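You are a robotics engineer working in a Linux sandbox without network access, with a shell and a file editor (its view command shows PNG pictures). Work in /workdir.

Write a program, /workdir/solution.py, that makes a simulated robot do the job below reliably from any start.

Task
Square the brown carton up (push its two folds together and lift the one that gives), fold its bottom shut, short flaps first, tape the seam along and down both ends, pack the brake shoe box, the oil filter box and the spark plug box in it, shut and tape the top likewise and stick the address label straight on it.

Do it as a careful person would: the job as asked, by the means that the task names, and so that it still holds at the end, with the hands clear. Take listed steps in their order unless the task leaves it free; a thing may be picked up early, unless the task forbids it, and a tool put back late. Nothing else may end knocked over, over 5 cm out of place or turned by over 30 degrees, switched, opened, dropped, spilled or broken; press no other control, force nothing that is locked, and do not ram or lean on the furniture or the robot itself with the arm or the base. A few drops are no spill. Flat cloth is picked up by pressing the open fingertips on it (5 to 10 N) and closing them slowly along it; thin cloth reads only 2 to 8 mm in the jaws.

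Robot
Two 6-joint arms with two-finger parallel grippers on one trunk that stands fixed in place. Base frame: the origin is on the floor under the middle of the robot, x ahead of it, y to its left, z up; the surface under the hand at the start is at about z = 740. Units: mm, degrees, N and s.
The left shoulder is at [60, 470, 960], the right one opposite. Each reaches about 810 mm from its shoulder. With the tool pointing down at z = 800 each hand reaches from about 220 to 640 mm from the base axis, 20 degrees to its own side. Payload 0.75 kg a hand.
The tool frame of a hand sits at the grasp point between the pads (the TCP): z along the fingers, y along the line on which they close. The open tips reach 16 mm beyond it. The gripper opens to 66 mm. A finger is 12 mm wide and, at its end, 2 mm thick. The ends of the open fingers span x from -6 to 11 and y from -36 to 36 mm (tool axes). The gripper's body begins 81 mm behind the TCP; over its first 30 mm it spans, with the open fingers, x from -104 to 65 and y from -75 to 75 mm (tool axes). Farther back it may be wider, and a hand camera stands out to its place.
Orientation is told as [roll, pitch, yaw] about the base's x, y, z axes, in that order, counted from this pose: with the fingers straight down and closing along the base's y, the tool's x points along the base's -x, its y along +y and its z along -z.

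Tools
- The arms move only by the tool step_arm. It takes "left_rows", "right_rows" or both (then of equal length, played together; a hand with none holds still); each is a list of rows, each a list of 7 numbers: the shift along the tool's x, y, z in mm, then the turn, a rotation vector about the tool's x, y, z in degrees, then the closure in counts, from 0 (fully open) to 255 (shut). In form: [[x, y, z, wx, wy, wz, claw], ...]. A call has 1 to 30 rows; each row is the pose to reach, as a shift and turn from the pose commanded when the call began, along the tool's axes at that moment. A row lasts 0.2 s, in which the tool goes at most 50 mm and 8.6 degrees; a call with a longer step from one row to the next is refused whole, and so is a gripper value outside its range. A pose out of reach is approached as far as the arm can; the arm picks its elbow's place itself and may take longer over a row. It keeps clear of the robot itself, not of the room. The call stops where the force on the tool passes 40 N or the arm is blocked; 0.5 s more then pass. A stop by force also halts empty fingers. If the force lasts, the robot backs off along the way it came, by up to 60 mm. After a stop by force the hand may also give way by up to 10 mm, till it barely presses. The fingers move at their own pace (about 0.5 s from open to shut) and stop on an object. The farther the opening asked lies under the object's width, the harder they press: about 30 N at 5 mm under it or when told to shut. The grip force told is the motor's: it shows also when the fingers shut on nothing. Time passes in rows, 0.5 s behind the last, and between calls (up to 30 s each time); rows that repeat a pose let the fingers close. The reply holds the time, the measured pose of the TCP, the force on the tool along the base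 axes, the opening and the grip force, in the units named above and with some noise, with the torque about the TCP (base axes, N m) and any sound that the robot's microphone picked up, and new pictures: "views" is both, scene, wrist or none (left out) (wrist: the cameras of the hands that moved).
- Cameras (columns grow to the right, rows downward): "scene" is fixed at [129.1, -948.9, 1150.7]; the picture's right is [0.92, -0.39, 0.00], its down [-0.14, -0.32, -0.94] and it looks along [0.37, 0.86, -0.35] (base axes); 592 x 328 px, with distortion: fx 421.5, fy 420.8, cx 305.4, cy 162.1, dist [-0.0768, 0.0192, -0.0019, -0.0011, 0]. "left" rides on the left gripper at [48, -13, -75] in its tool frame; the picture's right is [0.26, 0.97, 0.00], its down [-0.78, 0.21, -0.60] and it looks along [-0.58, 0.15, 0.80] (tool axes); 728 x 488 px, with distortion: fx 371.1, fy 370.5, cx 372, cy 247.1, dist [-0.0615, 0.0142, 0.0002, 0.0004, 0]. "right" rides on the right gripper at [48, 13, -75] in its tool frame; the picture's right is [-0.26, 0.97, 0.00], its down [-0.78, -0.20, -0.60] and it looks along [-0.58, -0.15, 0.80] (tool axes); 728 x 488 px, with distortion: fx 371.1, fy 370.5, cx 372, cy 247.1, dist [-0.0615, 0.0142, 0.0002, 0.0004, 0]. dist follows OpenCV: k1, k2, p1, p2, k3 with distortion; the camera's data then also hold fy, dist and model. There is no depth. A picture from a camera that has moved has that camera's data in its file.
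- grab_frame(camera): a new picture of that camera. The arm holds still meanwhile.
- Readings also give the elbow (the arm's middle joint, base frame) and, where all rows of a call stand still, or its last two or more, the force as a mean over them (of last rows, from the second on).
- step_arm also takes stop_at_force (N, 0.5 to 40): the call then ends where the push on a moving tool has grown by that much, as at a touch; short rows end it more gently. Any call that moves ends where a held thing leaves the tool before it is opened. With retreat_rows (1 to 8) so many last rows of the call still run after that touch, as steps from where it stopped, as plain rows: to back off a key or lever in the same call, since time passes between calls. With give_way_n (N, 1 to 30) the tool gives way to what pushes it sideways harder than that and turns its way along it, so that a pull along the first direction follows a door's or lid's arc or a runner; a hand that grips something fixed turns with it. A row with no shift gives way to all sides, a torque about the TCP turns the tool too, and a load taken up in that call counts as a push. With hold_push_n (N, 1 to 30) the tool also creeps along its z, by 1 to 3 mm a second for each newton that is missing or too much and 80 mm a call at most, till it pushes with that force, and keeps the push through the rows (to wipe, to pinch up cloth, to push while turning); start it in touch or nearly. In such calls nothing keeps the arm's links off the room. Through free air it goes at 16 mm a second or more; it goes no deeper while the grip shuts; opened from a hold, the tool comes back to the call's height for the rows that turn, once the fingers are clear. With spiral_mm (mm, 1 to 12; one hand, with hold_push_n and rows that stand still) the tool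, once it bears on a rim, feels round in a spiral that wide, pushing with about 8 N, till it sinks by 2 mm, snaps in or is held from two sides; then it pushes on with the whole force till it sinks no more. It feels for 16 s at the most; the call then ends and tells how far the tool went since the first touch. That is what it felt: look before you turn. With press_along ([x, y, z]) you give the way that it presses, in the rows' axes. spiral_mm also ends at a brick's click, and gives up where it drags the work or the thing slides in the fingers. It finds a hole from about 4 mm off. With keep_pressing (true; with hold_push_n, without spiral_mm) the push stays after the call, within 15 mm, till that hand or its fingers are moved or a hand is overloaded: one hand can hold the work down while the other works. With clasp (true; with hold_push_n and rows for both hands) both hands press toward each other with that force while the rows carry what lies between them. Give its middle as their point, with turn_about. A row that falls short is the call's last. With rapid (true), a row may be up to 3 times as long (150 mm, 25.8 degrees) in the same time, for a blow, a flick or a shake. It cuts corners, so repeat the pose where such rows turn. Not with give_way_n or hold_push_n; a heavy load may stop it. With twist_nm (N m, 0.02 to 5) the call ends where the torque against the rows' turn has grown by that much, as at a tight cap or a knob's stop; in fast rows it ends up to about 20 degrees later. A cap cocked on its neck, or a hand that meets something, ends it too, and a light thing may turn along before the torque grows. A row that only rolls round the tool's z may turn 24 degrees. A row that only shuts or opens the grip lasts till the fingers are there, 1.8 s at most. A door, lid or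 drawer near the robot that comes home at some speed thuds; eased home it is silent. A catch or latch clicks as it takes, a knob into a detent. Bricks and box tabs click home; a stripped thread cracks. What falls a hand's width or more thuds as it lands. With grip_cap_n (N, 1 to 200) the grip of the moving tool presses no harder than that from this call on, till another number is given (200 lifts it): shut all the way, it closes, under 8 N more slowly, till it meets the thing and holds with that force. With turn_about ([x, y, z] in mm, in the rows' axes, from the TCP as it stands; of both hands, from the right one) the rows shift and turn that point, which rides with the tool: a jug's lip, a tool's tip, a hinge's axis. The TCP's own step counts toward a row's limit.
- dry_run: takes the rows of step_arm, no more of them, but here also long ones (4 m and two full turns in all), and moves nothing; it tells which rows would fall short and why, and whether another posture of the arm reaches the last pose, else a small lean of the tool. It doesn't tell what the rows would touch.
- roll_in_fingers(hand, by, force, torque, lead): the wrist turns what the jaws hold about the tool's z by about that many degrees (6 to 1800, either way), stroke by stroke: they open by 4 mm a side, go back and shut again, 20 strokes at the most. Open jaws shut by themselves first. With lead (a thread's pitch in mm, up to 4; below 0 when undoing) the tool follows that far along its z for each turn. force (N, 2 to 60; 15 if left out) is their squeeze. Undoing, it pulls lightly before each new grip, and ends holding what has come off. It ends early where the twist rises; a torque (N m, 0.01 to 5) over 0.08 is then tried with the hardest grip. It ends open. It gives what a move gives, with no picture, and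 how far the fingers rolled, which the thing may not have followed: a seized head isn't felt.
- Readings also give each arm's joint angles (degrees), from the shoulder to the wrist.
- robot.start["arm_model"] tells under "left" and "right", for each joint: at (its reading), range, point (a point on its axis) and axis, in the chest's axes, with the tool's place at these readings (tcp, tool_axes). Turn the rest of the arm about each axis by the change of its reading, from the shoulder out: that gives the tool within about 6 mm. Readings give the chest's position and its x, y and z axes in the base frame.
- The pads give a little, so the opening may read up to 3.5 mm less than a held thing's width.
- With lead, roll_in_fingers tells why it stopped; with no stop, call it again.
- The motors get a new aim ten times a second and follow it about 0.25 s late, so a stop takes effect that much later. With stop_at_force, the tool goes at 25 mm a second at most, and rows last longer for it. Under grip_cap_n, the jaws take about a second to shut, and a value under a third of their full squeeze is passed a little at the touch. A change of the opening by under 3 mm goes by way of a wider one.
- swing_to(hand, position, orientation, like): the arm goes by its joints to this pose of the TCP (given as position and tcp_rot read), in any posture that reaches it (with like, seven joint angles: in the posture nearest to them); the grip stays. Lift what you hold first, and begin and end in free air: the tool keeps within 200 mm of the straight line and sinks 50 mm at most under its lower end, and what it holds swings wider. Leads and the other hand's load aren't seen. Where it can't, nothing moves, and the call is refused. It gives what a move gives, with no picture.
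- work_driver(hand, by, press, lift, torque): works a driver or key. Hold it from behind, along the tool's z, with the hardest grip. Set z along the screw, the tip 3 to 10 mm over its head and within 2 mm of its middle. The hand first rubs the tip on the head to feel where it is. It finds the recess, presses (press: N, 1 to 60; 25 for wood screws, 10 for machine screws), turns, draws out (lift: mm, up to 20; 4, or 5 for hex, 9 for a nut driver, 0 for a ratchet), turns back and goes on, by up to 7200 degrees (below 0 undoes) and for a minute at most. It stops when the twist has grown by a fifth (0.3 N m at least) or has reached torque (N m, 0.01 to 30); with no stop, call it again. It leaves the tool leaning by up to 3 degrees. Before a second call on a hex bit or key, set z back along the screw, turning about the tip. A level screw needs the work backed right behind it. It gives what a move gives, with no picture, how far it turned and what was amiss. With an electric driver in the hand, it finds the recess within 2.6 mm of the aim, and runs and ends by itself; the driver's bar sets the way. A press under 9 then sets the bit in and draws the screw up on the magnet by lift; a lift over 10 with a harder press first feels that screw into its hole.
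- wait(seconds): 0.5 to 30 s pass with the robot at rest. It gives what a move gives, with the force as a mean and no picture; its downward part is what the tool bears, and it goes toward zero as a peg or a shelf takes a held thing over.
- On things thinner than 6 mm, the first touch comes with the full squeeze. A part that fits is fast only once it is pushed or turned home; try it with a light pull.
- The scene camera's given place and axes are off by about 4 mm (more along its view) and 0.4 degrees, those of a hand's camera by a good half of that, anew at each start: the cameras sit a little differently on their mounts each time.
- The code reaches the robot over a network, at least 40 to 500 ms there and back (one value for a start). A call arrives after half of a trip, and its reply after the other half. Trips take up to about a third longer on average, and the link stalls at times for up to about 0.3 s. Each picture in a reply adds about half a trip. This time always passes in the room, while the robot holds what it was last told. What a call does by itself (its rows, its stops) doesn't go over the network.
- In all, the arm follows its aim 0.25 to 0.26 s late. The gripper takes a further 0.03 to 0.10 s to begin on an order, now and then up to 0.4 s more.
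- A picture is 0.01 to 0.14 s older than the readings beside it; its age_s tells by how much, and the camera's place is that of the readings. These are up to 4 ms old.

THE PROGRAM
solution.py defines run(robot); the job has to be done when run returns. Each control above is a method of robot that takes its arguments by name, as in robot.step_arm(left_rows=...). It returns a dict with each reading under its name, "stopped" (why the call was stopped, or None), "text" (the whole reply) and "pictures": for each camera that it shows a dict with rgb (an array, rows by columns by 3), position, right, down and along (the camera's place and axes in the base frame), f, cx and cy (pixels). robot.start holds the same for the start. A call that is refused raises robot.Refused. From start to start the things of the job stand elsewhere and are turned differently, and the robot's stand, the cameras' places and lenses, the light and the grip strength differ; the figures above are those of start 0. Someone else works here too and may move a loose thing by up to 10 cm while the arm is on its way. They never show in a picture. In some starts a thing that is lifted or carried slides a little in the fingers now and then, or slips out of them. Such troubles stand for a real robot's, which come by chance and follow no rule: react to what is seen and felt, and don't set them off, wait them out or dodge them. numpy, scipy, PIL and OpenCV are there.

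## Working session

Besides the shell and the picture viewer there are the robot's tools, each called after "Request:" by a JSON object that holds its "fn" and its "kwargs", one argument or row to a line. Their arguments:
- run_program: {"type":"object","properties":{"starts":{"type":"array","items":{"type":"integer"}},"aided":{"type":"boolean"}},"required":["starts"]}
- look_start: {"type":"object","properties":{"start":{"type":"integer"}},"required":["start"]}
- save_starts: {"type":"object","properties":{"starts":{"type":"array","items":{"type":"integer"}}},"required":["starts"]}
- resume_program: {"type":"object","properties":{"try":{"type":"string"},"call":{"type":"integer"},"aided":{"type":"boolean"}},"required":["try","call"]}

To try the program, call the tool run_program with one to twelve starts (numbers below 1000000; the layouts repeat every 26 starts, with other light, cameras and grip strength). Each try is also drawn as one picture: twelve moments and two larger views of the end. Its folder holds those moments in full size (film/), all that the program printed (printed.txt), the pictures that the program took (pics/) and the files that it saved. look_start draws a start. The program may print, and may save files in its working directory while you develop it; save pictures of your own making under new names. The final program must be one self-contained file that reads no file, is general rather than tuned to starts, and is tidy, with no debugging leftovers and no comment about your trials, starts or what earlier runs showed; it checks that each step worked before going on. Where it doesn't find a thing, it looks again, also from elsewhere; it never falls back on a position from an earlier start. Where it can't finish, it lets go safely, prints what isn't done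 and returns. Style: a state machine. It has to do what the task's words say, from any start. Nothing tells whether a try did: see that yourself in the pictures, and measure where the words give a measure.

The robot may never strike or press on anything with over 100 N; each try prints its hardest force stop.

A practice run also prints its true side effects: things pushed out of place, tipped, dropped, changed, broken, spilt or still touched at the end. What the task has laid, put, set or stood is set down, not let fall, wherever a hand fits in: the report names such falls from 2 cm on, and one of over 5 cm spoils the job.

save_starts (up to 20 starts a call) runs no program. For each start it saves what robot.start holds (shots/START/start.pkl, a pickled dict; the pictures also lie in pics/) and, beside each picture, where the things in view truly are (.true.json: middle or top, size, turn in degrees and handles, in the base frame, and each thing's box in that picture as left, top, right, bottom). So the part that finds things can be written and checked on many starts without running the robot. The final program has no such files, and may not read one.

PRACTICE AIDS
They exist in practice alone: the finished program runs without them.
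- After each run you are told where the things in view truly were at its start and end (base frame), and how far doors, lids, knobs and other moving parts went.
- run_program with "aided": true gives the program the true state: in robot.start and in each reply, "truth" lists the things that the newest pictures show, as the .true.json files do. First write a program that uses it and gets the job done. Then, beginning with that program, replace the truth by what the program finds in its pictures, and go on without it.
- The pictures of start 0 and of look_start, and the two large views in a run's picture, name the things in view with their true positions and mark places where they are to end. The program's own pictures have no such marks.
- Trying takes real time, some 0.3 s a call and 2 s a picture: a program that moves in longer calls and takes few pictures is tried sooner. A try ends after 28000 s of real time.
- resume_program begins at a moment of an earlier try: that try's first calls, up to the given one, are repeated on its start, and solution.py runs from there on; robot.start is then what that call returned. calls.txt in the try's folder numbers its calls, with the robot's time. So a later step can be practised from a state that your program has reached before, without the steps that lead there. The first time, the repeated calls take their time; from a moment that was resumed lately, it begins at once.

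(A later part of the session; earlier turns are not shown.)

```bash
cd /workdir; wc -l fin/*.py; cat dev/build.sh; cat dev/wrap.py
```

```text
    23 fin/cal.py
   211 fin/eye.py
   194 fin/geo.py
   684 fin/job.py
   166 fin/kin.py
   229 fin/mot.py
    66 fin/obj.py
   243 fin/per.py
   118 fin/pln.py
    32 fin/vis.py
   395 fin/way.py
  2361 total
#!/bin/bash
# build.sh [extra dev files] -> solution.py
cd /workdir/fin; cat kin.py vis.py geo.py pln.py mot.py per.py cal.py obj.py eye.py way.py job.py > /tmp/core.py
cd /workdir/dev; cat /tmp/core.py "$@" > ../solution.py; python3 -m py_compile ../solution.py


# ---- dev wrapper (not part of the final program)
import pickle, zlib, base64, io, time, traceback, sys
np.set_printoptions(suppress=True, precision=1, linewidth=200)
LOG = open('out.txt', 'w'); DET = open('det.txt', 'w')
STOP_AT = globals().get('STOP_AT'); CK = globals().get('CK')
def log(*a): print(*a, file=LOG, flush=True); print(*a, file=DET, flush=True)
class D: n = 0; t = 0; truth = {}; fresh = {}; robot = None; pics = []
class Pk(pickle.Pickler):
    def persistent_id(s, o):
        if isinstance(o, type) and globals().get(o.__name__) is o: return o.__name__
        if o is D.robot: return 'ROBOT'
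class Un(pickle.Unpickler):
    def persistent_load(s, p): return D.robot if p == 'ROBOT' else globals()[p]
def dump(o, name):
    f = io.BytesIO(); Pk(f).dump(o); open(name, 'wb').write(zlib.compress(f.getvalue()))
_call, _look, _fit_carton, _fit_hold, _locate = Body.call, Eyes.look, fit_carton, fit_hold, locate
def call(s, name, **a):
    try: r = _call(s, name, **a)
    except NoWay as e: log('  REFUSED', str(e)[:200]); raise
    D.n += 1; D.t = r.get('t', D.t)
    if name == 'grab_frame':
        for t in r.get('truth') or []: D.truth[t['name']] = D.fresh[t['name']] = t
    else:
        D.fresh = {}
        hs = [h for h in HANDS if h + '_rows' in a or a.get('hand') == h]
        who = '>'.join(f'{f.name}:{f.lineno}' for f in traceback.extract_stack()[:-1] if f.name not in ('call', 'send', 'run', 'enter', '<module>', 'play') and 'solution' in f.filename)
        snd = ' '.join(l for l in r['text'].splitlines() if l.startswith('heard'))
        D.pending = (hs, f'{D.n} t{D.t:.0f} {who} rows{len(a.get(hs[0] + "_rows", []))} {snd} {r["stopped"] or ""}', r)
        odd = [l for l in r['text'].splitlines() if 'joints allow' not in l and not l.startswith(('left_', 'right_', 't:', 'chest', 'heard', 'stopped'))]
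        if odd and globals().get('ODD', 1): print('   TEXT', ' // '.join(odd)[:400], file=DET)
        if r['stopped']: log(f'  #{D.n} STOP {r["stopped"][:110]} in {who}')
        D.body = s
    return r
D.pending = None
def flush():
    if D.pending:
        hs, line, r = D.pending; D.pending = None
        print(line, *[f'| {h[0]} at{apply(D.body.arm[h].actual, D.body.arm[h].point).round()} lag{D.body.arm[h].lag()} p{D.body.arm[h].press} F{np.round(r[h + "_force"])} w{D.body.arm[h].width}' for h in hs], file=DET, flush=True)
def call2(s, name, **a):
    flush(); return call(s, name, **a)
Body.call = call2
def look(s, c):
    v = _look(s, c); v.n = D.n
    dump(dict(n=D.n, camera=c, T=v.T, robot=v.robot, open=getattr(v, 'open', 0), q=getattr(v, 'q', 0), truth=dict(D.fresh),
              tool={h: (a.actual, a.width) for h, a in s.body.arm.items()}, carton=D.job.carton, things=D.job.things, packed=D.job.packed, hold=D.job.hold), f'v{D.n:03d}.pk')
    return v
Eyes.look = look
def kerr(k):
    out = []
    for name, t in D.fresh.items():
        w = name.split()
        if name == 'brown carton': out.insert(0, f'front{k.wall("front")[:3, 3] - t["centre"]}')
        elif name == 'brown carton left wall': out.append(f'shear {k.shear:.0f}/{t["now"]:.0f}')
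        elif name == 'brown carton back wall': out.insert(0, f'back{k.wall("back")[:3, 3] - t["centre"]}')
        elif name.endswith('flap') and (w[3] == 'top') == (k.T[2, 1] > 0): out.append(f'{w[2][0]}{w[3][0]} {k.flaps[w[2], TOP if w[3] == "top" else BOTTOM]:.0f}/{t["now"]:.0f}')
    return f'({k.T[0, 3]:.0f},{k.T[1, 3]:.0f},{k.yaw:.0f}) ' + ' '.join(out)
def terr(name, th):
    t = D.truth.get('red tape gun' if name == GUN_NAME else name)
    return f'{name[:5]}{th.T[:2, 3].round()}' + (f'{np.append(th.T[:2, 3] - t["centre"][:2], wrap(heading(th.T[:3, 0]) - t["yaw"], 90))}' if t and 'yaw' in t else '')
def fit_carton(views, carton, around, radius=0.0):
    k, f = _fit_carton(views, carton, around, radius)
    if len(views) > 1 or radius: log(f'  #{D.n} fit_carton r{radius} {f.support:.2f} n{f.count} moved {k.T[:2, 3] - carton.T[:2, 3]} {wrap(k.yaw - carton.yaw):.0f}', kerr(k))
    return k, f
def fit_hold(view, tool, width, hold, doubt):
    h, f = _fit_hold(view, tool, width, hold, doubt); t = D.fresh.get('red tape gun')
    log(f'  #{D.n} hold {h} {f.support:.2f} n{f.count}', (apply(tool @ gun_in_hand(h), (0, 0, 29)) - t['centre']) if t else ''); return h, f
_span = Job.span
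def span(s):
    r = _span(s); log(f'  #{D.n} span {r:.1f}'); return r
Job.span = span
_sight = Bench.sight
def sight(s, name, hand):
    r = _sight(s, name, hand); log(f'  #{D.n} sight', terr(name, s.thing(name)), 'NONE' if r is None else ''); return r
Bench.sight = sight
def enter(s, state):
    flush(); name = state.__name__
    dump((s, name, D.n), f'ck{D.n:03d}_{name}.pk'); log(f'#{D.n} t{D.t:.0f} cpu{time.process_time():.0f} == {name}')
    if STOP_AT and STOP_AT(s, name): raise SystemError
    try: return state()
    except Trouble as e:
        log(f'  #{D.n} TROUBLE', e, '>'.join(f'{f.name}:{f.lineno}' for f in traceback.extract_tb(sys.exc_info()[2])[1:])); raise
    finally:
        if name == 'survey' and s.carton: D.fresh = D.truth; log('  ', kerr(s.carton)[:70], *[terr(n, t) for n, t in s.things.items() if n != LABEL_NAME])
Job.enter = enter
def run(robot):
    D.robot = robot
    if CK: job, name, D.n = Un(io.BytesIO(zlib.decompress(base64.b64decode(CK)))).load()
    else: job, name = Job(robot), 'survey'
    D.job = job
    try: globals().get('EXPERIMENT', lambda j, n: j.run(getattr(j, n)))(job, name)
    except SystemError: pass
    except Exception: log(traceback.format_exc()[-900:])
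    flush(); log(f'#{D.n} t{D.t:.0f} cpu{time.process_time():.0f} END')
```

```bash
cd /workdir; sed -n 1,330p fin/job.py
```

```text
GUN_NAME, LABEL_NAME = 'tape gun', 'address label'
TAPING_SPOT, PACKING_SPOT, SQUARING_SPOT = vec(400, -90), vec(380, -10), vec(410, -170)
TAPING_YAWS = (-107, -101, -113, -95)
SEAM = np.arange(-102.0, 103, 6)
GLANCE_FROM = {'left': vec(-0.25, 0.65, 0.75), 'right': vec(-0.25, -0.65, 0.75)}


def need(condition, otherwise):
    if not condition:
        raise Trouble(otherwise)
    return condition


def effort(steps, carton):
    """What it costs to do these steps with the carton so; infinite if one cannot be done."""
    total = 0.0
    for step in steps:
        total += cost_of(step(carton))
        if total == math.inf:
            break
    return total


class Bench:
    """The robot at its table: where things are, and the moves that the steps of the job have in common."""

    def __init__(self, robot):
        self.body = Body(robot)
        self.eyes, self.arm = Eyes(self.body), self.body.arm
        self.things, self.packed, self.edges, self.carton = {}, {}, [], None
        self.hold, self.gun_home, self.gun_left = USUAL_HOLD.copy(), None, None

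    def thing(self, name):
        return self.things.get(name) or self.packed[name].at(self.carton.T @ self.packed[name].T)

    def blocks(self, *without):
        without += tuple(arm.holds for arm in self.arm.values())
        return [b for name in (*self.things, *self.packed) if name not in without for b in self.thing(name).blocks()]

    def planner(self, *without):
        return Planner(self.arm, self.blocks(*without))

    def on_table(self, points):
        """How far points are from the table's edges."""
        return np.min([-apply(inv(edge), points)[..., 0] for edge in self.edges], 0)

    def begin(self, plan, exactly=False):
        """The hands go to the starts of their runs, if need be after the idle ones have made way."""
        blocks = self.blocks() + self.carton.blocks()
        for made_way in (False, True):
            try:
                for hand, run in need(plan, 'the arms find no way to do it').items():
                    self.body.travel(hand, run.q[0], blocks, None if self.arm[hand].holds else run.widths[0])
                return self.body.settle(*plan) if exactly else None
            except NoWay:
                if made_way:
                    raise
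                self.park()

    def park(self):
        for hand, arm in self.arm.items():
            if not arm.press.any() and not arm.holds:
                self.body.travel(hand, PARK, self.blocks() + self.carton.blocks())

    def views_of(self, target, hands=HANDS, ranges=(330, 280, 390), sides=GLANCE_FROM):
        """Pictures of a place from these hands and from the fixed camera."""
        plan = {}
        for hand in hands:
            blocks = self.blocks() + self.carton.blocks() + self.arm[other(hand)].blocks() * bool(self.arm[other(hand)].press.any())
            plan[hand] = Planner(self.arm, blocks).viewpoint(hand, target, sides[hand], ranges)
        plan = {hand: run for hand, run in plan.items() if run}
        if plan:
            self.begin(plan)
        return [self.eyes.look(camera) for camera in (*plan, 'scene')]

    def glance(self, aside=NO_PUSH):
        """Looks where the carton is and how it is folded; gives the pictures."""
        for ranges in ((330, 280, 390), (450, 390, 330)):
            views = self.views_of(self.carton.T[:3, 3] + aside, ranges=ranges)
            carton, fit = find_carton(views, self.carton, solids(self.blocks(*self.packed)))
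            if fit.support > 0.45:
                self.carton = carton
                return views
        raise Trouble('the carton is not to be seen')

    def approach(self, plan):
        """Goes to the start of a plan for the carton, and sees that the carton is still there."""
        self.begin(plan)
        views, around = [self.eyes.look('scene')], solids(self.blocks(*self.packed))
        _, here = fit_carton(views, self.carton, around)
        if here.support < 0.5:
            carton, there = fit_carton(views, self.carton, around, 130)
            if there.support > max(0.55, here.support + 0.2) and apart(carton.T, self.carton.T)[0] > 15:
                self.carton = carton
                raise Trouble('the carton has been moved')

    def search(self, name):
        """Looks for a thing on the table or in the carton, first where it was."""
        thing, around = self.thing(name), solids(self.blocks(name) + self.carton.blocks())
        for target in (thing.T[:3, 3], self.carton.T[:3, 3], vec(380, 250 if name in BOXES else -500, TABLE)):
            hands = [hand for hand, arm in self.arm.items() if not arm.press.any() and not arm.holds]
            views = self.views_of(target, hands, sides={hand: side + EZ for hand, side in GLANCE_FROM.items()})
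            if name in BOXES:
                barred = [(self.gun_home[:3, 3], 200)]
                tries = [find_box(views, box, around, barred) for box in (BOXES[name], *BOXES[name].tumbled())]
            else:
                tries = [locate(views, thing, around, 130, range(-40, 41, 10))]
            found, fit = max(tries, key=lambda pair: pair[1].count * pair[1].support)
            if fit.support > 0.45 and fit.count > 20:
                return self.note(name, found)
        raise Trouble(f'the {name} is not to be seen')

    def note(self, name, thing):
        self.things.pop(name, None)
        self.packed.pop(name, None)
        if name in BOXES and self.carton.contains(thing.T[:3, 3]):
            self.packed[name] = thing.at(inv(self.carton.T) @ raised(thing.T, max(TABLE + FLOOR - thing.T[2, 3], 0)))
        else:
            self.things[name] = thing

    def sight(self, name, hand):
        """The hand's camera tells where exactly a thing is; gives the shift from where it was thought to be, or None."""
        before = self.thing(name)
        thing, fit = locate([self.eyes.look(hand)], before, solids(self.blocks(name) + self.carton.blocks()))
        if fit.support < 0.45 or fit.count < 15:
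            return None
        self.note(name, thing)
        return thing.T @ inv(before.T)

    def close_in(self, name, hand, run):
        """Goes to the start of a run that takes hold of a thing, and gives its poses for where the thing proves to be."""
        self.begin({hand: need(run, f'the {name} is out of reach')})
        shift = self.sight(name, hand)
        if shift is None:
            self.search(name)
            raise Trouble(f'the {name} has been moved')
        return shift @ np.array(run.poses)

    def spots(self, carton, near, yaws):
        """Places where the carton would stand clear, with what speaks against each, the best first."""
        blocks, found = self.blocks(*self.packed), []
        for dx, dy, yaw in itertools.product(range(-80, 81, 20), range(-140, 101, 20), yaws):
            there = carton.moved(*(near + (dx, dy)), carton.yaw + wrap(yaw - carton.yaw, 180))
            gap = min(there.gap(blocks), self.on_table(there.T[:3, 3]) - 85)
            if gap > 8:
                found.append((math.hypot(dx, dy) / 20 + abs(yaw - yaws[0]) / 5 + max(0, 45 - gap) / 5, there))
        return sorted(found, key=lambda pair: pair[0])

    def best_spot(self, carton, steps, near, yaws):
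        tried = ((against + effort(steps, there), there) for against, there in self.spots(carton, near, yaws)[:150])
        good = list(itertools.islice((pair for pair in tried if pair[0] < math.inf), 4))
        return min(need(good, 'there is no place where the arms can work on the carton'), key=lambda pair: pair[0])[1]

    def arrange(self, steps, near, yaws):
        """Slides the carton to where the steps can be done, unless they can be done where it is."""
        for _ in range(3):
            if effort(steps, self.carton) < math.inf:
                return
            self.slide_to(self.best_spot(self.carton, steps, near, yaws))
        raise Trouble('the carton does not get to where the arms can work on it')

    def slide_to(self, goal, turn=None):
        """Slides the carton, with a new pair of walls between the fingertips for each quarter turn."""
        start = self.carton.yaw
        turn = wrap(goal.yaw - start) if turn is None else turn
        cuts = sorted((yaw for yaw in range(-585, 586, 90) if 14 < (yaw - start) * np.sign(turn) < abs(turn) - 14), reverse=bool(turn < 0))
        pivot = max(self.spots(self.carton, TAPING_SPOT, [0])[:12] or [(0, goal)], key=lambda pair: self.swing_room(pair[1]) - 2 * pair[0])[1]
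        for yaw in (*cuts, start + turn):
            there = pivot if yaw in cuts else goal
            leg = wrap(yaw - self.carton.yaw)
            plan = self.planner(*self.packed).slide(self.carton, *there.T[:2, 3], leg)
            self.approach(plan)
            count = len(plan['left'].poses)
            self.body.play(plan, 1, 2, speed=5)
            self.body.play(plan, 3, count - 3)
            self.carton = self.carton.moved(*there.T[:2, 3], yaw)
            self.body.play(plan, count - 2, count - 1)
        self.glance()

    def swing_room(self, carton):
        """How much room the carton has to turn where it stands, as far as that matters."""
        column = carton.T[:3, 3] * (1, 1, 0) + np.outer((770, 810, 850), EZ)
        return distances(column, [*self.blocks(*self.packed), ROBOT_STAND], 165, -np.inf).min()

    def tip_over(self, end, steps, near, yaws):
        """Lifts the carton, turns it with that end up and sets it down where the steps can be done."""
        turned = next(tippings(self.carton, end, *self.carton.T[:2, 3], 0))[-1].over_table()
        goal = self.best_spot(turned, steps, near, yaws)
        turn = wrap(goal.yaw - turned.yaw)
        for x, y, turn in ((*goal.T[:2, 3], turn * (abs(turn) < 50)), (*TAPING_SPOT, 0), (*self.carton.T[:2, 3], 0)):
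            tried = [(self.planner().carry(path), path) for path in tippings(self.carton, end, x, y, turn)]
            plan, path = min(tried, key=lambda pair: cost_of(pair[0]))
            if plan:
                break
        self.approach(plan)
        count = len(plan['left'].poses)
        self.body.play(plan, 1, 2, speed=4, hold=2)
        self.body.play(plan, 3, count - 4, speed=10)
        self.carton = path[-1].over_table()
        self.body.play(plan, count - 3, count - 1, speed=4)
        self.glance()
        need(end * self.carton.T[2, 1] > 0.9, 'the carton has not come to stand on its end')

    def free_places(self, name, ys, best):
        """Places for a box on the table, well clear of all else; with their costs and the box's rim at each."""
        places, _, rim = footprints(self.thing(name), range(230, 561, 20), ys, range(0, 180, 30), raised(np.eye(4), TABLE + 3))
        rim = rim + TABLE * EZ
        gap = distances(rim, self.blocks(name) + self.carton.blocks() + [ROBOT_STAND], 70, -np.inf).min(1)
        keep = (self.on_table(rim).min(1) > 20) & (gap > 25)
        return places[keep], ((70 - gap) / 6 + np.linalg.norm(places[:, :2, 3] - best, axis=1) / 40)[keep], rim[keep]

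    def move_box(self, name, places, costs):
        """Takes a box from above and sets it down at the best of these places, or else where both hands reach it."""
        box = self.thing(name)
        for places, costs in ((places, costs), self.free_places(name, range(-10, 200, 15), (300, 150))[:2]):
            tried = [(*self.planner(name).shift_box(hand, box, places, costs, self.carton), hand) for hand in HANDS]
            _, pick, put, hand = min(tried, key=lambda option: option[0])
            if pick:
                break
        need(pick, f'there is no way to bring the {name} to its place')
        pick.widths[0] = OPEN
        arm, (over, at, up) = self.arm[hand], self.close_in(name, hand, pick)
        self.body.move({hand: blend(at, over, 0.4)}, widths={hand: pick.widths[1]})
        self.body.settle(hand)
        self.body.move({hand: at}, speed=5)
        box = self.thing(name)
        need(abs(self.body.grip(hand, SHUT) - box.size[1]) < 7, f'the fingers have missed the {name}')
        held = box.at(inv(at) @ box.T)
        arm.holds, arm.held, arm.load = name, held.blocks(), (0.1, 10 * EZ)
        try:
            self.body.move({hand: up})
            self.begin({hand: put})
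            need(arm.width > box.size[1] - 7, f'the {name} has slipped out of the fingers')
            self.body.move({hand: put.poses[1]})
            self.body.settle(hand)
            self.body.move({hand: put.poses[2]}, speed=5)
        except Trouble:
            if arm.width > box.size[1] - 7:
                self.body.move({hand: raised(arm.goal, 20)})
                self.body.travel(hand, pick.q[2], self.blocks() + self.carton.blocks())
                self.body.move({hand: [up, raised(at, 2)]})
            raise
        landed = put.poses[2] @ held.T
        self.note(name, box.at(pose((*landed[:2, 3], TABLE + (landed[2, 3] > TABLE + 20) * (landed[2, 3] - TABLE - 3)), rz(heading(landed[:3, 0])))))
        arm.empty()
        self.body.grip(hand, put.widths[2])
        self.body.move({hand: put.poses[0]})
        self.body.grip(hand, OPEN)
        if self.sight(name, hand) is None:
            self.search(name)

    def take_gun(self):
        arm = self.arm['right']
        pick = self.planner(GUN_NAME).pick_gun(self.things[GUN_NAME].T)
        if pick:
            pick.widths[0] = OPEN
        over, at, *lift = self.close_in(GUN_NAME, 'right', pick)
        self.body.move({'right': blend(at, over, 0.5)}, widths={'right': 54})
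        self.body.settle('right')
        self.body.move({'right': at}, speed=6)
        need(16 < self.body.grip('right', SHUT) < 28, 'the fingers have missed the tape gun')
        found = self.things.pop(GUN_NAME).T
        if apart(found, self.gun_left)[0] > 22:
            self.gun_home = found
        arm.holds, arm.load = GUN_NAME, (0.25, 0 * EZ)
        self.body.move({'right': lift[:-1]}, speed=10)
        arm.load = (0.46, 110 * EZ)
        self.body.move({'right': lift[-1]}, speed=10)
        self.hold = np.append(USUAL_HOLD[:3], (self.hold[3], 0))
        self.see_gun((8, 0.6, 5, 8, 5))

    def see_gun(self, doubt=(5, 0.6, 3, 3, 4)):
        """The right hand's camera tells how the gun sits in the fingers."""
        arm = self.arm['right']
        need(arm.width > 14, 'the tape gun has slipped out of the fingers')
        found, fit = fit_hold(self.eyes.look('right'), arm.actual, arm.width, self.hold, doubt)
        if fit.count > 20:
            self.hold = found
        arm.held, arm.point = GUN.at(gun_in_hand(self.hold)).blocks(), apply(gun_in_hand(self.hold), ROLLER)

    def carry_gun(self, goal):
        blocks = self.carton.blocks() + self.arm['left'].blocks()
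        run = need(self.planner().carry_gun(goal, self.hold, blocks), 'there is no way for the tape gun')
        self.body.move({'right': run.poses}, speed=16, turn=5)
        self.body.settle('right')
        self.see_gun()

    def lay_gun(self):
        arm = self.arm['right']
        self.carry_gun(gun_tipped(self.gun_home, 70, 45))
        run = need(self.planner().lay_gun(self.gun_home, self.hold, arm.q), 'there is no way to lay the tape gun down')
        self.body.move({'right': run.poses[0]})
        arm.load = (0.25, 0 * EZ)
        self.body.move({'right': run.poses[1:]}, speed=10)
        arm.empty()
        self.things[GUN_NAME] = GUN.at(self.gun_home)
        self.body.grip('right', OPEN)
        self.body.move({'right': raised(arm.goal, 80)}, speed=12)
        if self.sight(GUN_NAME, 'right') is None:
            self.search(GUN_NAME)
        self.gun_left = self.things[GUN_NAME].T

    def lift_off(self, hand, height=30.0):
        self.body.move(press={hand: NO_PUSH})
        self.body.move({hand: raised(self.arm[hand].goal, height)})

    def feel_table(self, plan):
        """Each hand, over the table at its run's second pose, touches it; the run is raised or lowered to suit."""
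        poses = {hand: run.poses[1] for hand, run in plan.items()}

        def height(T):
            return apply(T, np.array(list(itertools.product((-1.5, 8.5), (-2, 2), [15]))))[:, 2].min() - TABLE

        for depth in (4, 8, 12):
            self.body.move({hand: raised(T, -height(T) - depth) for hand, T in poses.items()}, speed=2, hold=1)
            if all(self.arm[hand].lag()[2] > 2 for hand in plan):
                break
        for hand, run in plan.items():
            level = height(self.arm[hand].actual)
            run.poses = [raised(T, level) for T in run.poses]


class Job(Bench):
    """The state machine. Each state does one step, checks it and gives the next; after trouble it is entered again."""

    def __init__(self, robot):
        super().__init__(robot)
        self.taped_walls, self.bare, self.squeeze = {BOTTOM: set(), TOP: set()}, {BOTTOM: SEAM, TOP: SEAM}, 9.0
```

```bash
cd /workdir; sed -n 330,690p fin/job.py
```

```text
        self.taped_walls, self.bare, self.squeeze = {BOTTOM: set(), TOP: set()}, {BOTTOM: SEAM, TOP: SEAM}, 9.0
        self.troubles = collections.Counter()

    @property
    def end(self):
        return TOP if self.carton.T[2, 1] > 0 else BOTTOM

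    def survey(self):
        views = []
        self.body.travel('right', PARK, UNSEEN, OPEN)
        for hand in HANDS:
            for q in SURVEY[hand]:
                self.body.travel(hand, vec(*q), UNSEEN, OPEN)
                views.append(self.eyes.look(hand))
            self.body.travel(hand, PARK, UNSEEN)
        views.append(self.eyes.look('scene'))
        self.eyes.learn_cameras(views)
        flat = FLAT.at(pose((*thickest(views, 'card', TABLE + 8, 240), TABLE), rz(-60)))
        things = {'carton': locate(views[-1:], flat, (), 80, range(-90, 90, 10), 12)[0]}
        self.eyes.calibrate(views, things, (70, 45, 25, 14), 14)
        things[GUN_NAME], things['label feeder'] = find_gun(views)[0], find_feeder(views)[0]
        for name, box in BOXES.items():
            things[name] = find_box(views, box, (), [(things[GUN_NAME].T[:3, 3], 200)])[0]
        need(self.eyes.calibrate(views, things, (20, 12, 8, 5, 3, 3), 7) > 0.55, 'the pictures do not agree')
        self.carton = Carton(things.pop('carton').T).over_table()
        self.things, self.edges = things, find_table(views)
        things[LABEL_NAME] = JUTTING_LABEL.at(things['label feeder'].T)
        things['leaflet'] = find_leaflet(views) or LEAFLET.at(pose((590, -200, TABLE)))
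        for name in (GUN_NAME, 'label feeder', *BOXES):
            if locate(views, things[name])[1].support < 0.4:
                self.search(name)
        self.gun_home = self.gun_left = things[GUN_NAME].T
        return self.make_room

    def make_room(self):
        """Boxes that lie where the carton or the hands will be are set aside."""
        fold = apply(self.carton.T, (-235, 0, 0))[:2]
        zones = [(TAPING_SPOT, 175), (PACKING_SPOT, 165), (fold, 105), (SQUARING_SPOT + (0, 235), 105)]

        def freedom(points):
            return np.min([np.linalg.norm(points[..., :2] - middle, axis=-1) - radius for middle, radius in zones], 0)

        for name, box in BOXES.items():
            if freedom(apply(self.things[name].T, footprints(box, [0], [0], [0], np.eye(4))[2])).min() < 0:
                places, costs, rim = self.free_places(name, range(150, 451, 20), (360, 280))
                keep = freedom(rim).min(1) > 10
                self.move_box(name, places[keep], costs[keep])
                return self.make_room
        return self.square

    def square(self):
        for _ in range(4):
            if self.carton.shear > 15 or not self.drag_flat():
                break
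        plan = self.planner().square(self.carton, self.squeeze)
        self.approach(plan)
        self.body.play(plan, 1, 1, speed=6)
        if self.carton.shear < 15:
            self.feel_table(plan)
            self.body.play(plan, 1, 2, speed=5)
            flat = self.span()
            self.body.play(plan, 3, 5, speed=5)
            if not 5 < flat - self.span() < 28:
                self.body.move({hand: run.poses[2] for hand, run in plan.items()}, dict.fromkeys(HANDS, NO_PUSH))
                self.body.move({hand: run.poses[1::-1] for hand, run in plan.items()})
                self.squeeze += 4
                raise Trouble('the carton has not opened')
        count = len(plan['left'].poses)
        self.body.play(plan, 6 if self.carton.shear < 15 else 2, count - 6, speed=7, hold=6)
        self.body.play(plan, count - 5, count - 1, speed=9)
        self.carton = Carton(pose(self.carton.wall('front')[:3, 3], rz(self.carton.yaw)) @ pose((-7, 0, 75)), 88).over_table()
        self.glance()
        need(self.carton.shear > 78, 'the carton has not stayed square')
        return self.stand

    def span(self):
        """The distance between the fingertips of the two hands."""
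        return np.linalg.norm(np.subtract(*(apply(arm.actual, (-1.5, 0, 15)) for arm in self.arm.values())))

    def drag_flat(self):
        """Draws the flat carton toward a better place for squaring it up; tells whether there was one."""
        planner = self.planner()
        now = cost_of(planner.square(self.carton)) + abs(self.carton.yaw + 93) / 2
        if now < 25:
            return False
        goal = self.best_spot(self.carton, [planner.square], SQUARING_SPOT, (-93, -87, -99))
        goal = goal.moved(*goal.T[:2, 3], -93 + wrap(goal.yaw + 93, 180))
        if now < cost_of(planner.square(goal)) + 20:
            return False
        here, turn = self.carton.T[:2, 3], wrap(goal.yaw - self.carton.yaw)
        legs = [(*(here + far * (goal.T[:2, 3] - here)), share * turn, hands) for far, share, hands in
                ((1, 1, HANDS), (1, 0.5, HANDS), (0.5, 0.5, HANDS), (0.5, 0.25, HANDS), (1, 0, ['right']), (0.5, 0, ['right']))]
        plan, leg = next(((plan, leg) for leg in legs for plan in [planner.drag(self.carton, *leg)] if plan), (None, None))
        self.approach(plan)
        count = len(plan['right'].poses)
        self.body.play(plan, 1, 1, speed=4, hold=2)
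        self.body.play(plan, 2, count - 2, speed=7)
        self.carton = self.carton.moved(leg[0], leg[1], self.carton.yaw + leg[2])
        self.body.move(press=dict.fromkeys(plan, NO_PUSH))
        self.body.play(plan, count - 1, count - 1)
        self.glance()
        return True

    def tacked(self, end):
        """Whether enough tape lies on the seam to hold the long flaps down."""
        return len(self.bare[end]) < len(SEAM) - 6

    def strip_start(self, carton, end):
        """Where the next strip begins: a little before the first bare place that it can cover."""
        bare = self.bare[end] * (seam(carton)[:3, 0] @ carton.T[:3, 0])
        return float(np.clip(min(bare[bare > -25], default=100) - 35, -55, 45))

    def taping(self, end):
        """The steps that the next strip of tape takes, the cheapest to plan first."""
        with_gun, planner = self.planner(GUN_NAME, *self.packed), self.planner(*self.packed)
        return [lambda k: with_gun.tape(k.folded(SIDES, end, 90), self.strip_start(k, end), self.hold),
                lambda k: with_gun.brace(k.folded(SIDES, end, 90)),
                planner.hold if self.tacked(end) else lambda k: planner.long_flaps(k.folded(SHORT_SIDES, end, 88), end)]

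    def shutting(self, end):
        return self.taping(end) + [lambda k: self.planner(*self.packed).short_flaps(k, end)]

    def stand(self):
        if self.carton.T[2, 1] > -0.9:
            self.tip_over(BOTTOM, self.shutting(BOTTOM), TAPING_SPOT, TAPING_YAWS)
        return self.fold_short

    def fold_short(self):
        end = self.end
        self.arrange(self.shutting(end), TAPING_SPOT, TAPING_YAWS)
        plan = self.planner(*self.packed).short_flaps(self.carton, end)
        self.approach(plan)
        self.body.play(plan, 1, 7, speed=7)
        self.carton = self.carton.folded(SHORT_SIDES, end, 88)
        with contextlib.suppress(Stopped):
            self.body.play(plan, 8, 8, widths=dict.fromkeys(HANDS, 17), speed=7, hold=2)
        pinched = max(arm.width for arm in self.arm.values()) < 30
        with contextlib.suppress(Stopped):
            self.body.move({h: run.poses[7] for h, run in plan.items()}, dict.fromkeys(HANDS, NO_PUSH), dict.fromkeys(HANDS, OPEN), speed=7)
        self.body.move({h: [run.poses[6], raised(run.poses[6], 30)] for h, run in plan.items()}, dict.fromkeys(HANDS, NO_PUSH), speed=10)
        self.glance()
        need(pinched, 'a short flap has not been folded far enough')
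        return self.fold_long

    def fold_long(self):
        end = self.end
        self.arrange(self.taping(end), TAPING_SPOT, TAPING_YAWS)
        plan = self.planner(*self.packed).long_flaps(self.carton.folded(SHORT_SIDES, end, 88), end)
        self.approach(plan)
        self.body.play(plan, 1, 4, speed=6)
        if max(arm.lag() @ -unit(arm.press) for arm in self.arm.values()) > 22:
            self.let_go()
            self.glance()
            return self.fold_short
        self.body.play(plan, 5, 7, speed=6)
        self.carton = self.carton.folded(SIDES, end, 90)
        need(max(arm.lag()[2] for arm in self.arm.values()) < 12, 'the long flaps do not lie flat')
        self.lift_off('right', 60)
        return self.tape

    def tape(self):
        """One strip, from the top over the edge that faces the right hand and down that wall."""
        end = self.end
        if not self.arm['left'].press.any():
            if not self.tacked(end):
                return self.fold_long
            self.arrange(self.taping(end), TAPING_SPOT, TAPING_YAWS)
            plan = self.planner(*self.packed).hold(self.carton)
            self.approach(plan)
            self.body.play(plan, 1, 2, speed=5)
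        face, first = seam(self.carton), self.strip_start(self.carton, end)
        stages = strip(first)

        def roll(stage, play=None, braced=False, **how):
            """Plays a stage; the gun's play in the fingers changes to `play` on the way."""
            poses, pushes = [], []
            plays = np.linspace(self.hold[4], self.hold[4] if play is None else play, len(stages[stage]))
            for (x, z, lean, down, inward), self.hold[4] in zip(stages[stage], plays):
                poses.append(gun_on(face, x, z, lean) @ inv(gun_in_hand(self.hold)))
                pushes.append(-down * EZ - inward * face[:3, 0])
            against = {'left': [-push - 0.3 * np.linalg.norm(push) * EZ for push in pushes]} if braced else {}
            self.body.move({'right': poses}, {'right': pushes, **against}, **how)

        self.take_gun()
        need(self.planner(*self.packed).tape(self.carton, first, self.hold), 'the tape gun does not reach the seam as it hangs')
        self.carry_gun(gun_on(face, *stages['hover'][0][:3]))
        hanging = self.hold[4]
        roll('land', PLAY_ON_TOP, speed=4, turn=2)
        for stage in ('along', 'to the edge'):
            self.see_gun()
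            roll(stage, speed=4)
        roll('over', hanging, speed=4, turn=2)
        self.see_gun()
        roll('round', speed=3)
        self.lift_off('left')
        brace = self.planner(*self.packed).brace(self.carton)
        self.begin(brace)
        self.body.play(brace, 1, 1, speed=5)
        roll('against', PLAY_ON_WALL, True, speed=3, turn=2)
        self.see_gun()
        roll('down', braced=True, speed=3)
        self.body.hears('snap')
        roll('cut', braced=True, speed=4, turn=2)
        self.body.move(press=dict.fromkeys(HANDS, NO_PUSH))
        roll('away', speed=6)
        self.body.play(brace, 0, 0)
        self.lay_gun()
        return self.check_tape

    def check_tape(self):
        end, near = self.end, self.carton.facing('right', SHORT_SIDES)
        views = self.glance(seam(self.carton)[:3, :3] @ vec(70, 0, 20))
        face = seam(self.carton)
        ahead = round(face[:3, 0] @ self.carton.T[:3, 0])
        self.bare[end] = self.bare[end][~tape_at(views, face, np.outer(ahead * self.bare[end], EX))]
        if not self.tacked(end):
            self.carton = self.carton.folded(LONG_SIDES, end, 44)
            self.glance()
        if tape_at(views, face, vec(113.5, 0, 0) - np.outer((12, 20, 28, 36), EZ)).all() and not (ahead * self.bare[end] > -25).any():
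            self.taped_walls[end].add(near)
        else:
            self.fails(self.tape, 'the strip of tape is not complete')
            return self.tape
        if len(self.bare[end]):
            self.taped_walls[end] = {near}
        return self.turn if len(self.taped_walls[end]) == 1 else self.flip if end == BOTTOM else self.label

    def turn(self):
        """Half a turn brings the other end of the seam round to the right hand."""
        done = self.taped_walls[self.end]
        if self.carton.facing('right', SHORT_SIDES) in done or abs(wrap(self.carton.yaw - TAPING_YAWS[0], 180)) > 40:
            yaw = TAPING_YAWS[0] + 180 * ('right' in done)
            self.slide_to(self.best_spot(self.carton.moved(*self.carton.T[:2, 3], yaw), self.taping(self.end), TAPING_SPOT, TAPING_YAWS))
            return self.turn
        return self.tape

    def packing(self):
        planner = self.planner(*self.packed)
        return [planner.reach_inside, planner.spread]

    def flip(self):
        if self.carton.T[2, 1] < 0.9:
            self.tip_over(TOP, self.packing(), PACKING_SPOT, (-100, -90, -110))
        return self.spread

    def spread(self):
        self.arrange(self.packing(), PACKING_SPOT, (-100, -90, -110))
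        plan = self.planner(*self.packed).spread(self.carton)
        self.approach(plan)
        self.body.play(plan, 1, 8, speed=7)
        self.carton = self.carton.folded(LONG_SIDES, TOP, -35)
        self.glance()
        need(max(self.carton.flaps[side, TOP] for side in LONG_SIDES) < -18, 'the long flaps have not stayed apart')
        return self.pack

    def pack(self):
        for name in BOXES:
            box = self.thing(name)
            rim = apply(inv(seam(self.carton)) @ box.T, footprints(box, [0], [0], [0], np.eye(4))[2])
            if name not in self.packed or room_in_carton(rim, box.T[2, 3] + box.size[2])[1].min() < -4:
                others = [self.thing(mate) for mate in self.packed if mate != name]
                self.move_box(name, *places_in(self.carton, name, box, others))
                return self.pack
        return self.fold_short

    def labelling(self, carton):
        """The best way to fetch the label and lay it on one half of the top: its runs, the hand, the grip and the place."""
        planner, best = self.planner(LABEL_NAME, *self.packed), None
        for grip, hand in itertools.product(itertools.product((0, -15, 15, -30, 30), (1, -1)), HANDS):
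            pinch = planner.pinch_label(hand, self.things['label feeder'].T @ LABEL, grip, carton)
            for side in (-29, 29) if pinch and pinch.cost < cost_of(best and best[0]) else ():
                place = seam(carton) @ pose(0 * EX, rz(180 * (hand == 'right'))) @ pose((-20, side, 0))
                lay = planner.lay_label(hand, place, grip, carton)
                if lay and cost_of({**lay, 'pinch': pinch}) < cost_of(best and best[0]):
                    best = ({**lay, 'pinch': pinch}, hand, grip, place)
        return best

    def label(self):
        self.arrange([lambda k: (self.labelling(k) or [None])[0]], TAPING_SPOT - (0, 40), (-100, -90, -110, -80))
        feeder = self.things['label feeder']
        views = self.views_of(apply(feeder.T @ LABEL, (-30, 0, 0)), ['left'], (220, 280, 340), {'left': vec(-0.5, 0.3, 0.8)})
        feeder, fit = locate(views[:1], feeder, solids(self.carton.blocks()))
        if fit.support > 0.35:
            self.things['label feeder'] = feeder
        plan, hand, grip, place = need(self.labelling(self.carton), 'the label is out of reach')
        pinch, mate, arm = {hand: plan['pinch']}, other(hand), self.arm[hand]
        self.begin(pinch)
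        self.body.play(pinch, 1, 1)
        self.body.settle(hand)
        self.body.play(pinch, 2, 2, speed=4)
        self.body.grip(hand, SHUT)
        self.body.play(pinch, 3, 5, speed=5)
        self.things.pop(LABEL_NAME, None)
        arm.holds, arm.held = LABEL_NAME, [part((-35, 42), (-30, 30), (15, 110))]
        bring, press = {hand: plan[hand]}, {mate: plan[mate]}
        self.begin(bring)
        self.body.play(bring, 1, 1, speed=5)
        arm.empty()
        self.body.grip(hand, 12)
        self.body.travel(mate, plan[mate].q[1], self.blocks() + self.carton.blocks(), SHUT)
        self.body.settle(mate)
        self.body.play(press, 2, 3, speed=5)
        self.body.play(bring, 3, 5, speed=4)
        self.body.play(press, 4, 5)
        self.body.travel(hand, PARK, self.blocks() + self.carton.blocks())
        for x in (-42, 45):
            dab = self.planner().dab(mate, apply(place, (x, 0, 0)), self.carton)
            self.begin(dab)
            self.body.play(dab, 1, 4, speed=5)
        views = self.glance()
        stuck, fit = locate(views[:-1], STUCK_LABEL.at(place), (), 30, range(-20, 21, 5), 5)
        need(fit.support > 0.5, 'the label is not to be seen on the carton')
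        return self.finish

    def finish(self):
        self.park()

    def let_go(self):
        """Ends all pushes, draws the hands back and puts down what they hold."""
        self.body.move(press=dict.fromkeys(HANDS, NO_PUSH))
        for hand, arm in self.arm.items():
            if arm.holds in BOXES or not arm.holds and arm.width > 5:
                arm.empty()
                self.body.grip(hand, min(arm.width + 12, OPEN))
            with contextlib.suppress(NoWay):
                self.body.move({hand: [raised(arm.goal, 6) @ pose(-8 * EZ), raised(arm.goal, 45) @ pose(-20 * EZ)]})
        if self.arm['right'].holds == GUN_NAME:
            self.see_gun()
            self.lay_gun()

    def fails(self, state, why):
        """Counts a state's troubles; too many end the job."""
        print(f'{state.__name__}: {why}')
        self.troubles[state.__name__] += 1

    def run(self, state):
        while state and self.troubles[state.__name__] < 5:
            try:
                state = self.enter(state)
            except Trouble as why:
                self.fails(state, why)
                with contextlib.suppress(Trouble):
                    self.let_go()
                    if self.carton:
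                        self.glance()
        if state:
            print(f'Not done: {state.__name__} and what follows it.')

    def enter(self, state):
        return state()


def run(robot):
    job = Job(robot)
    job.run(job.survey)
```

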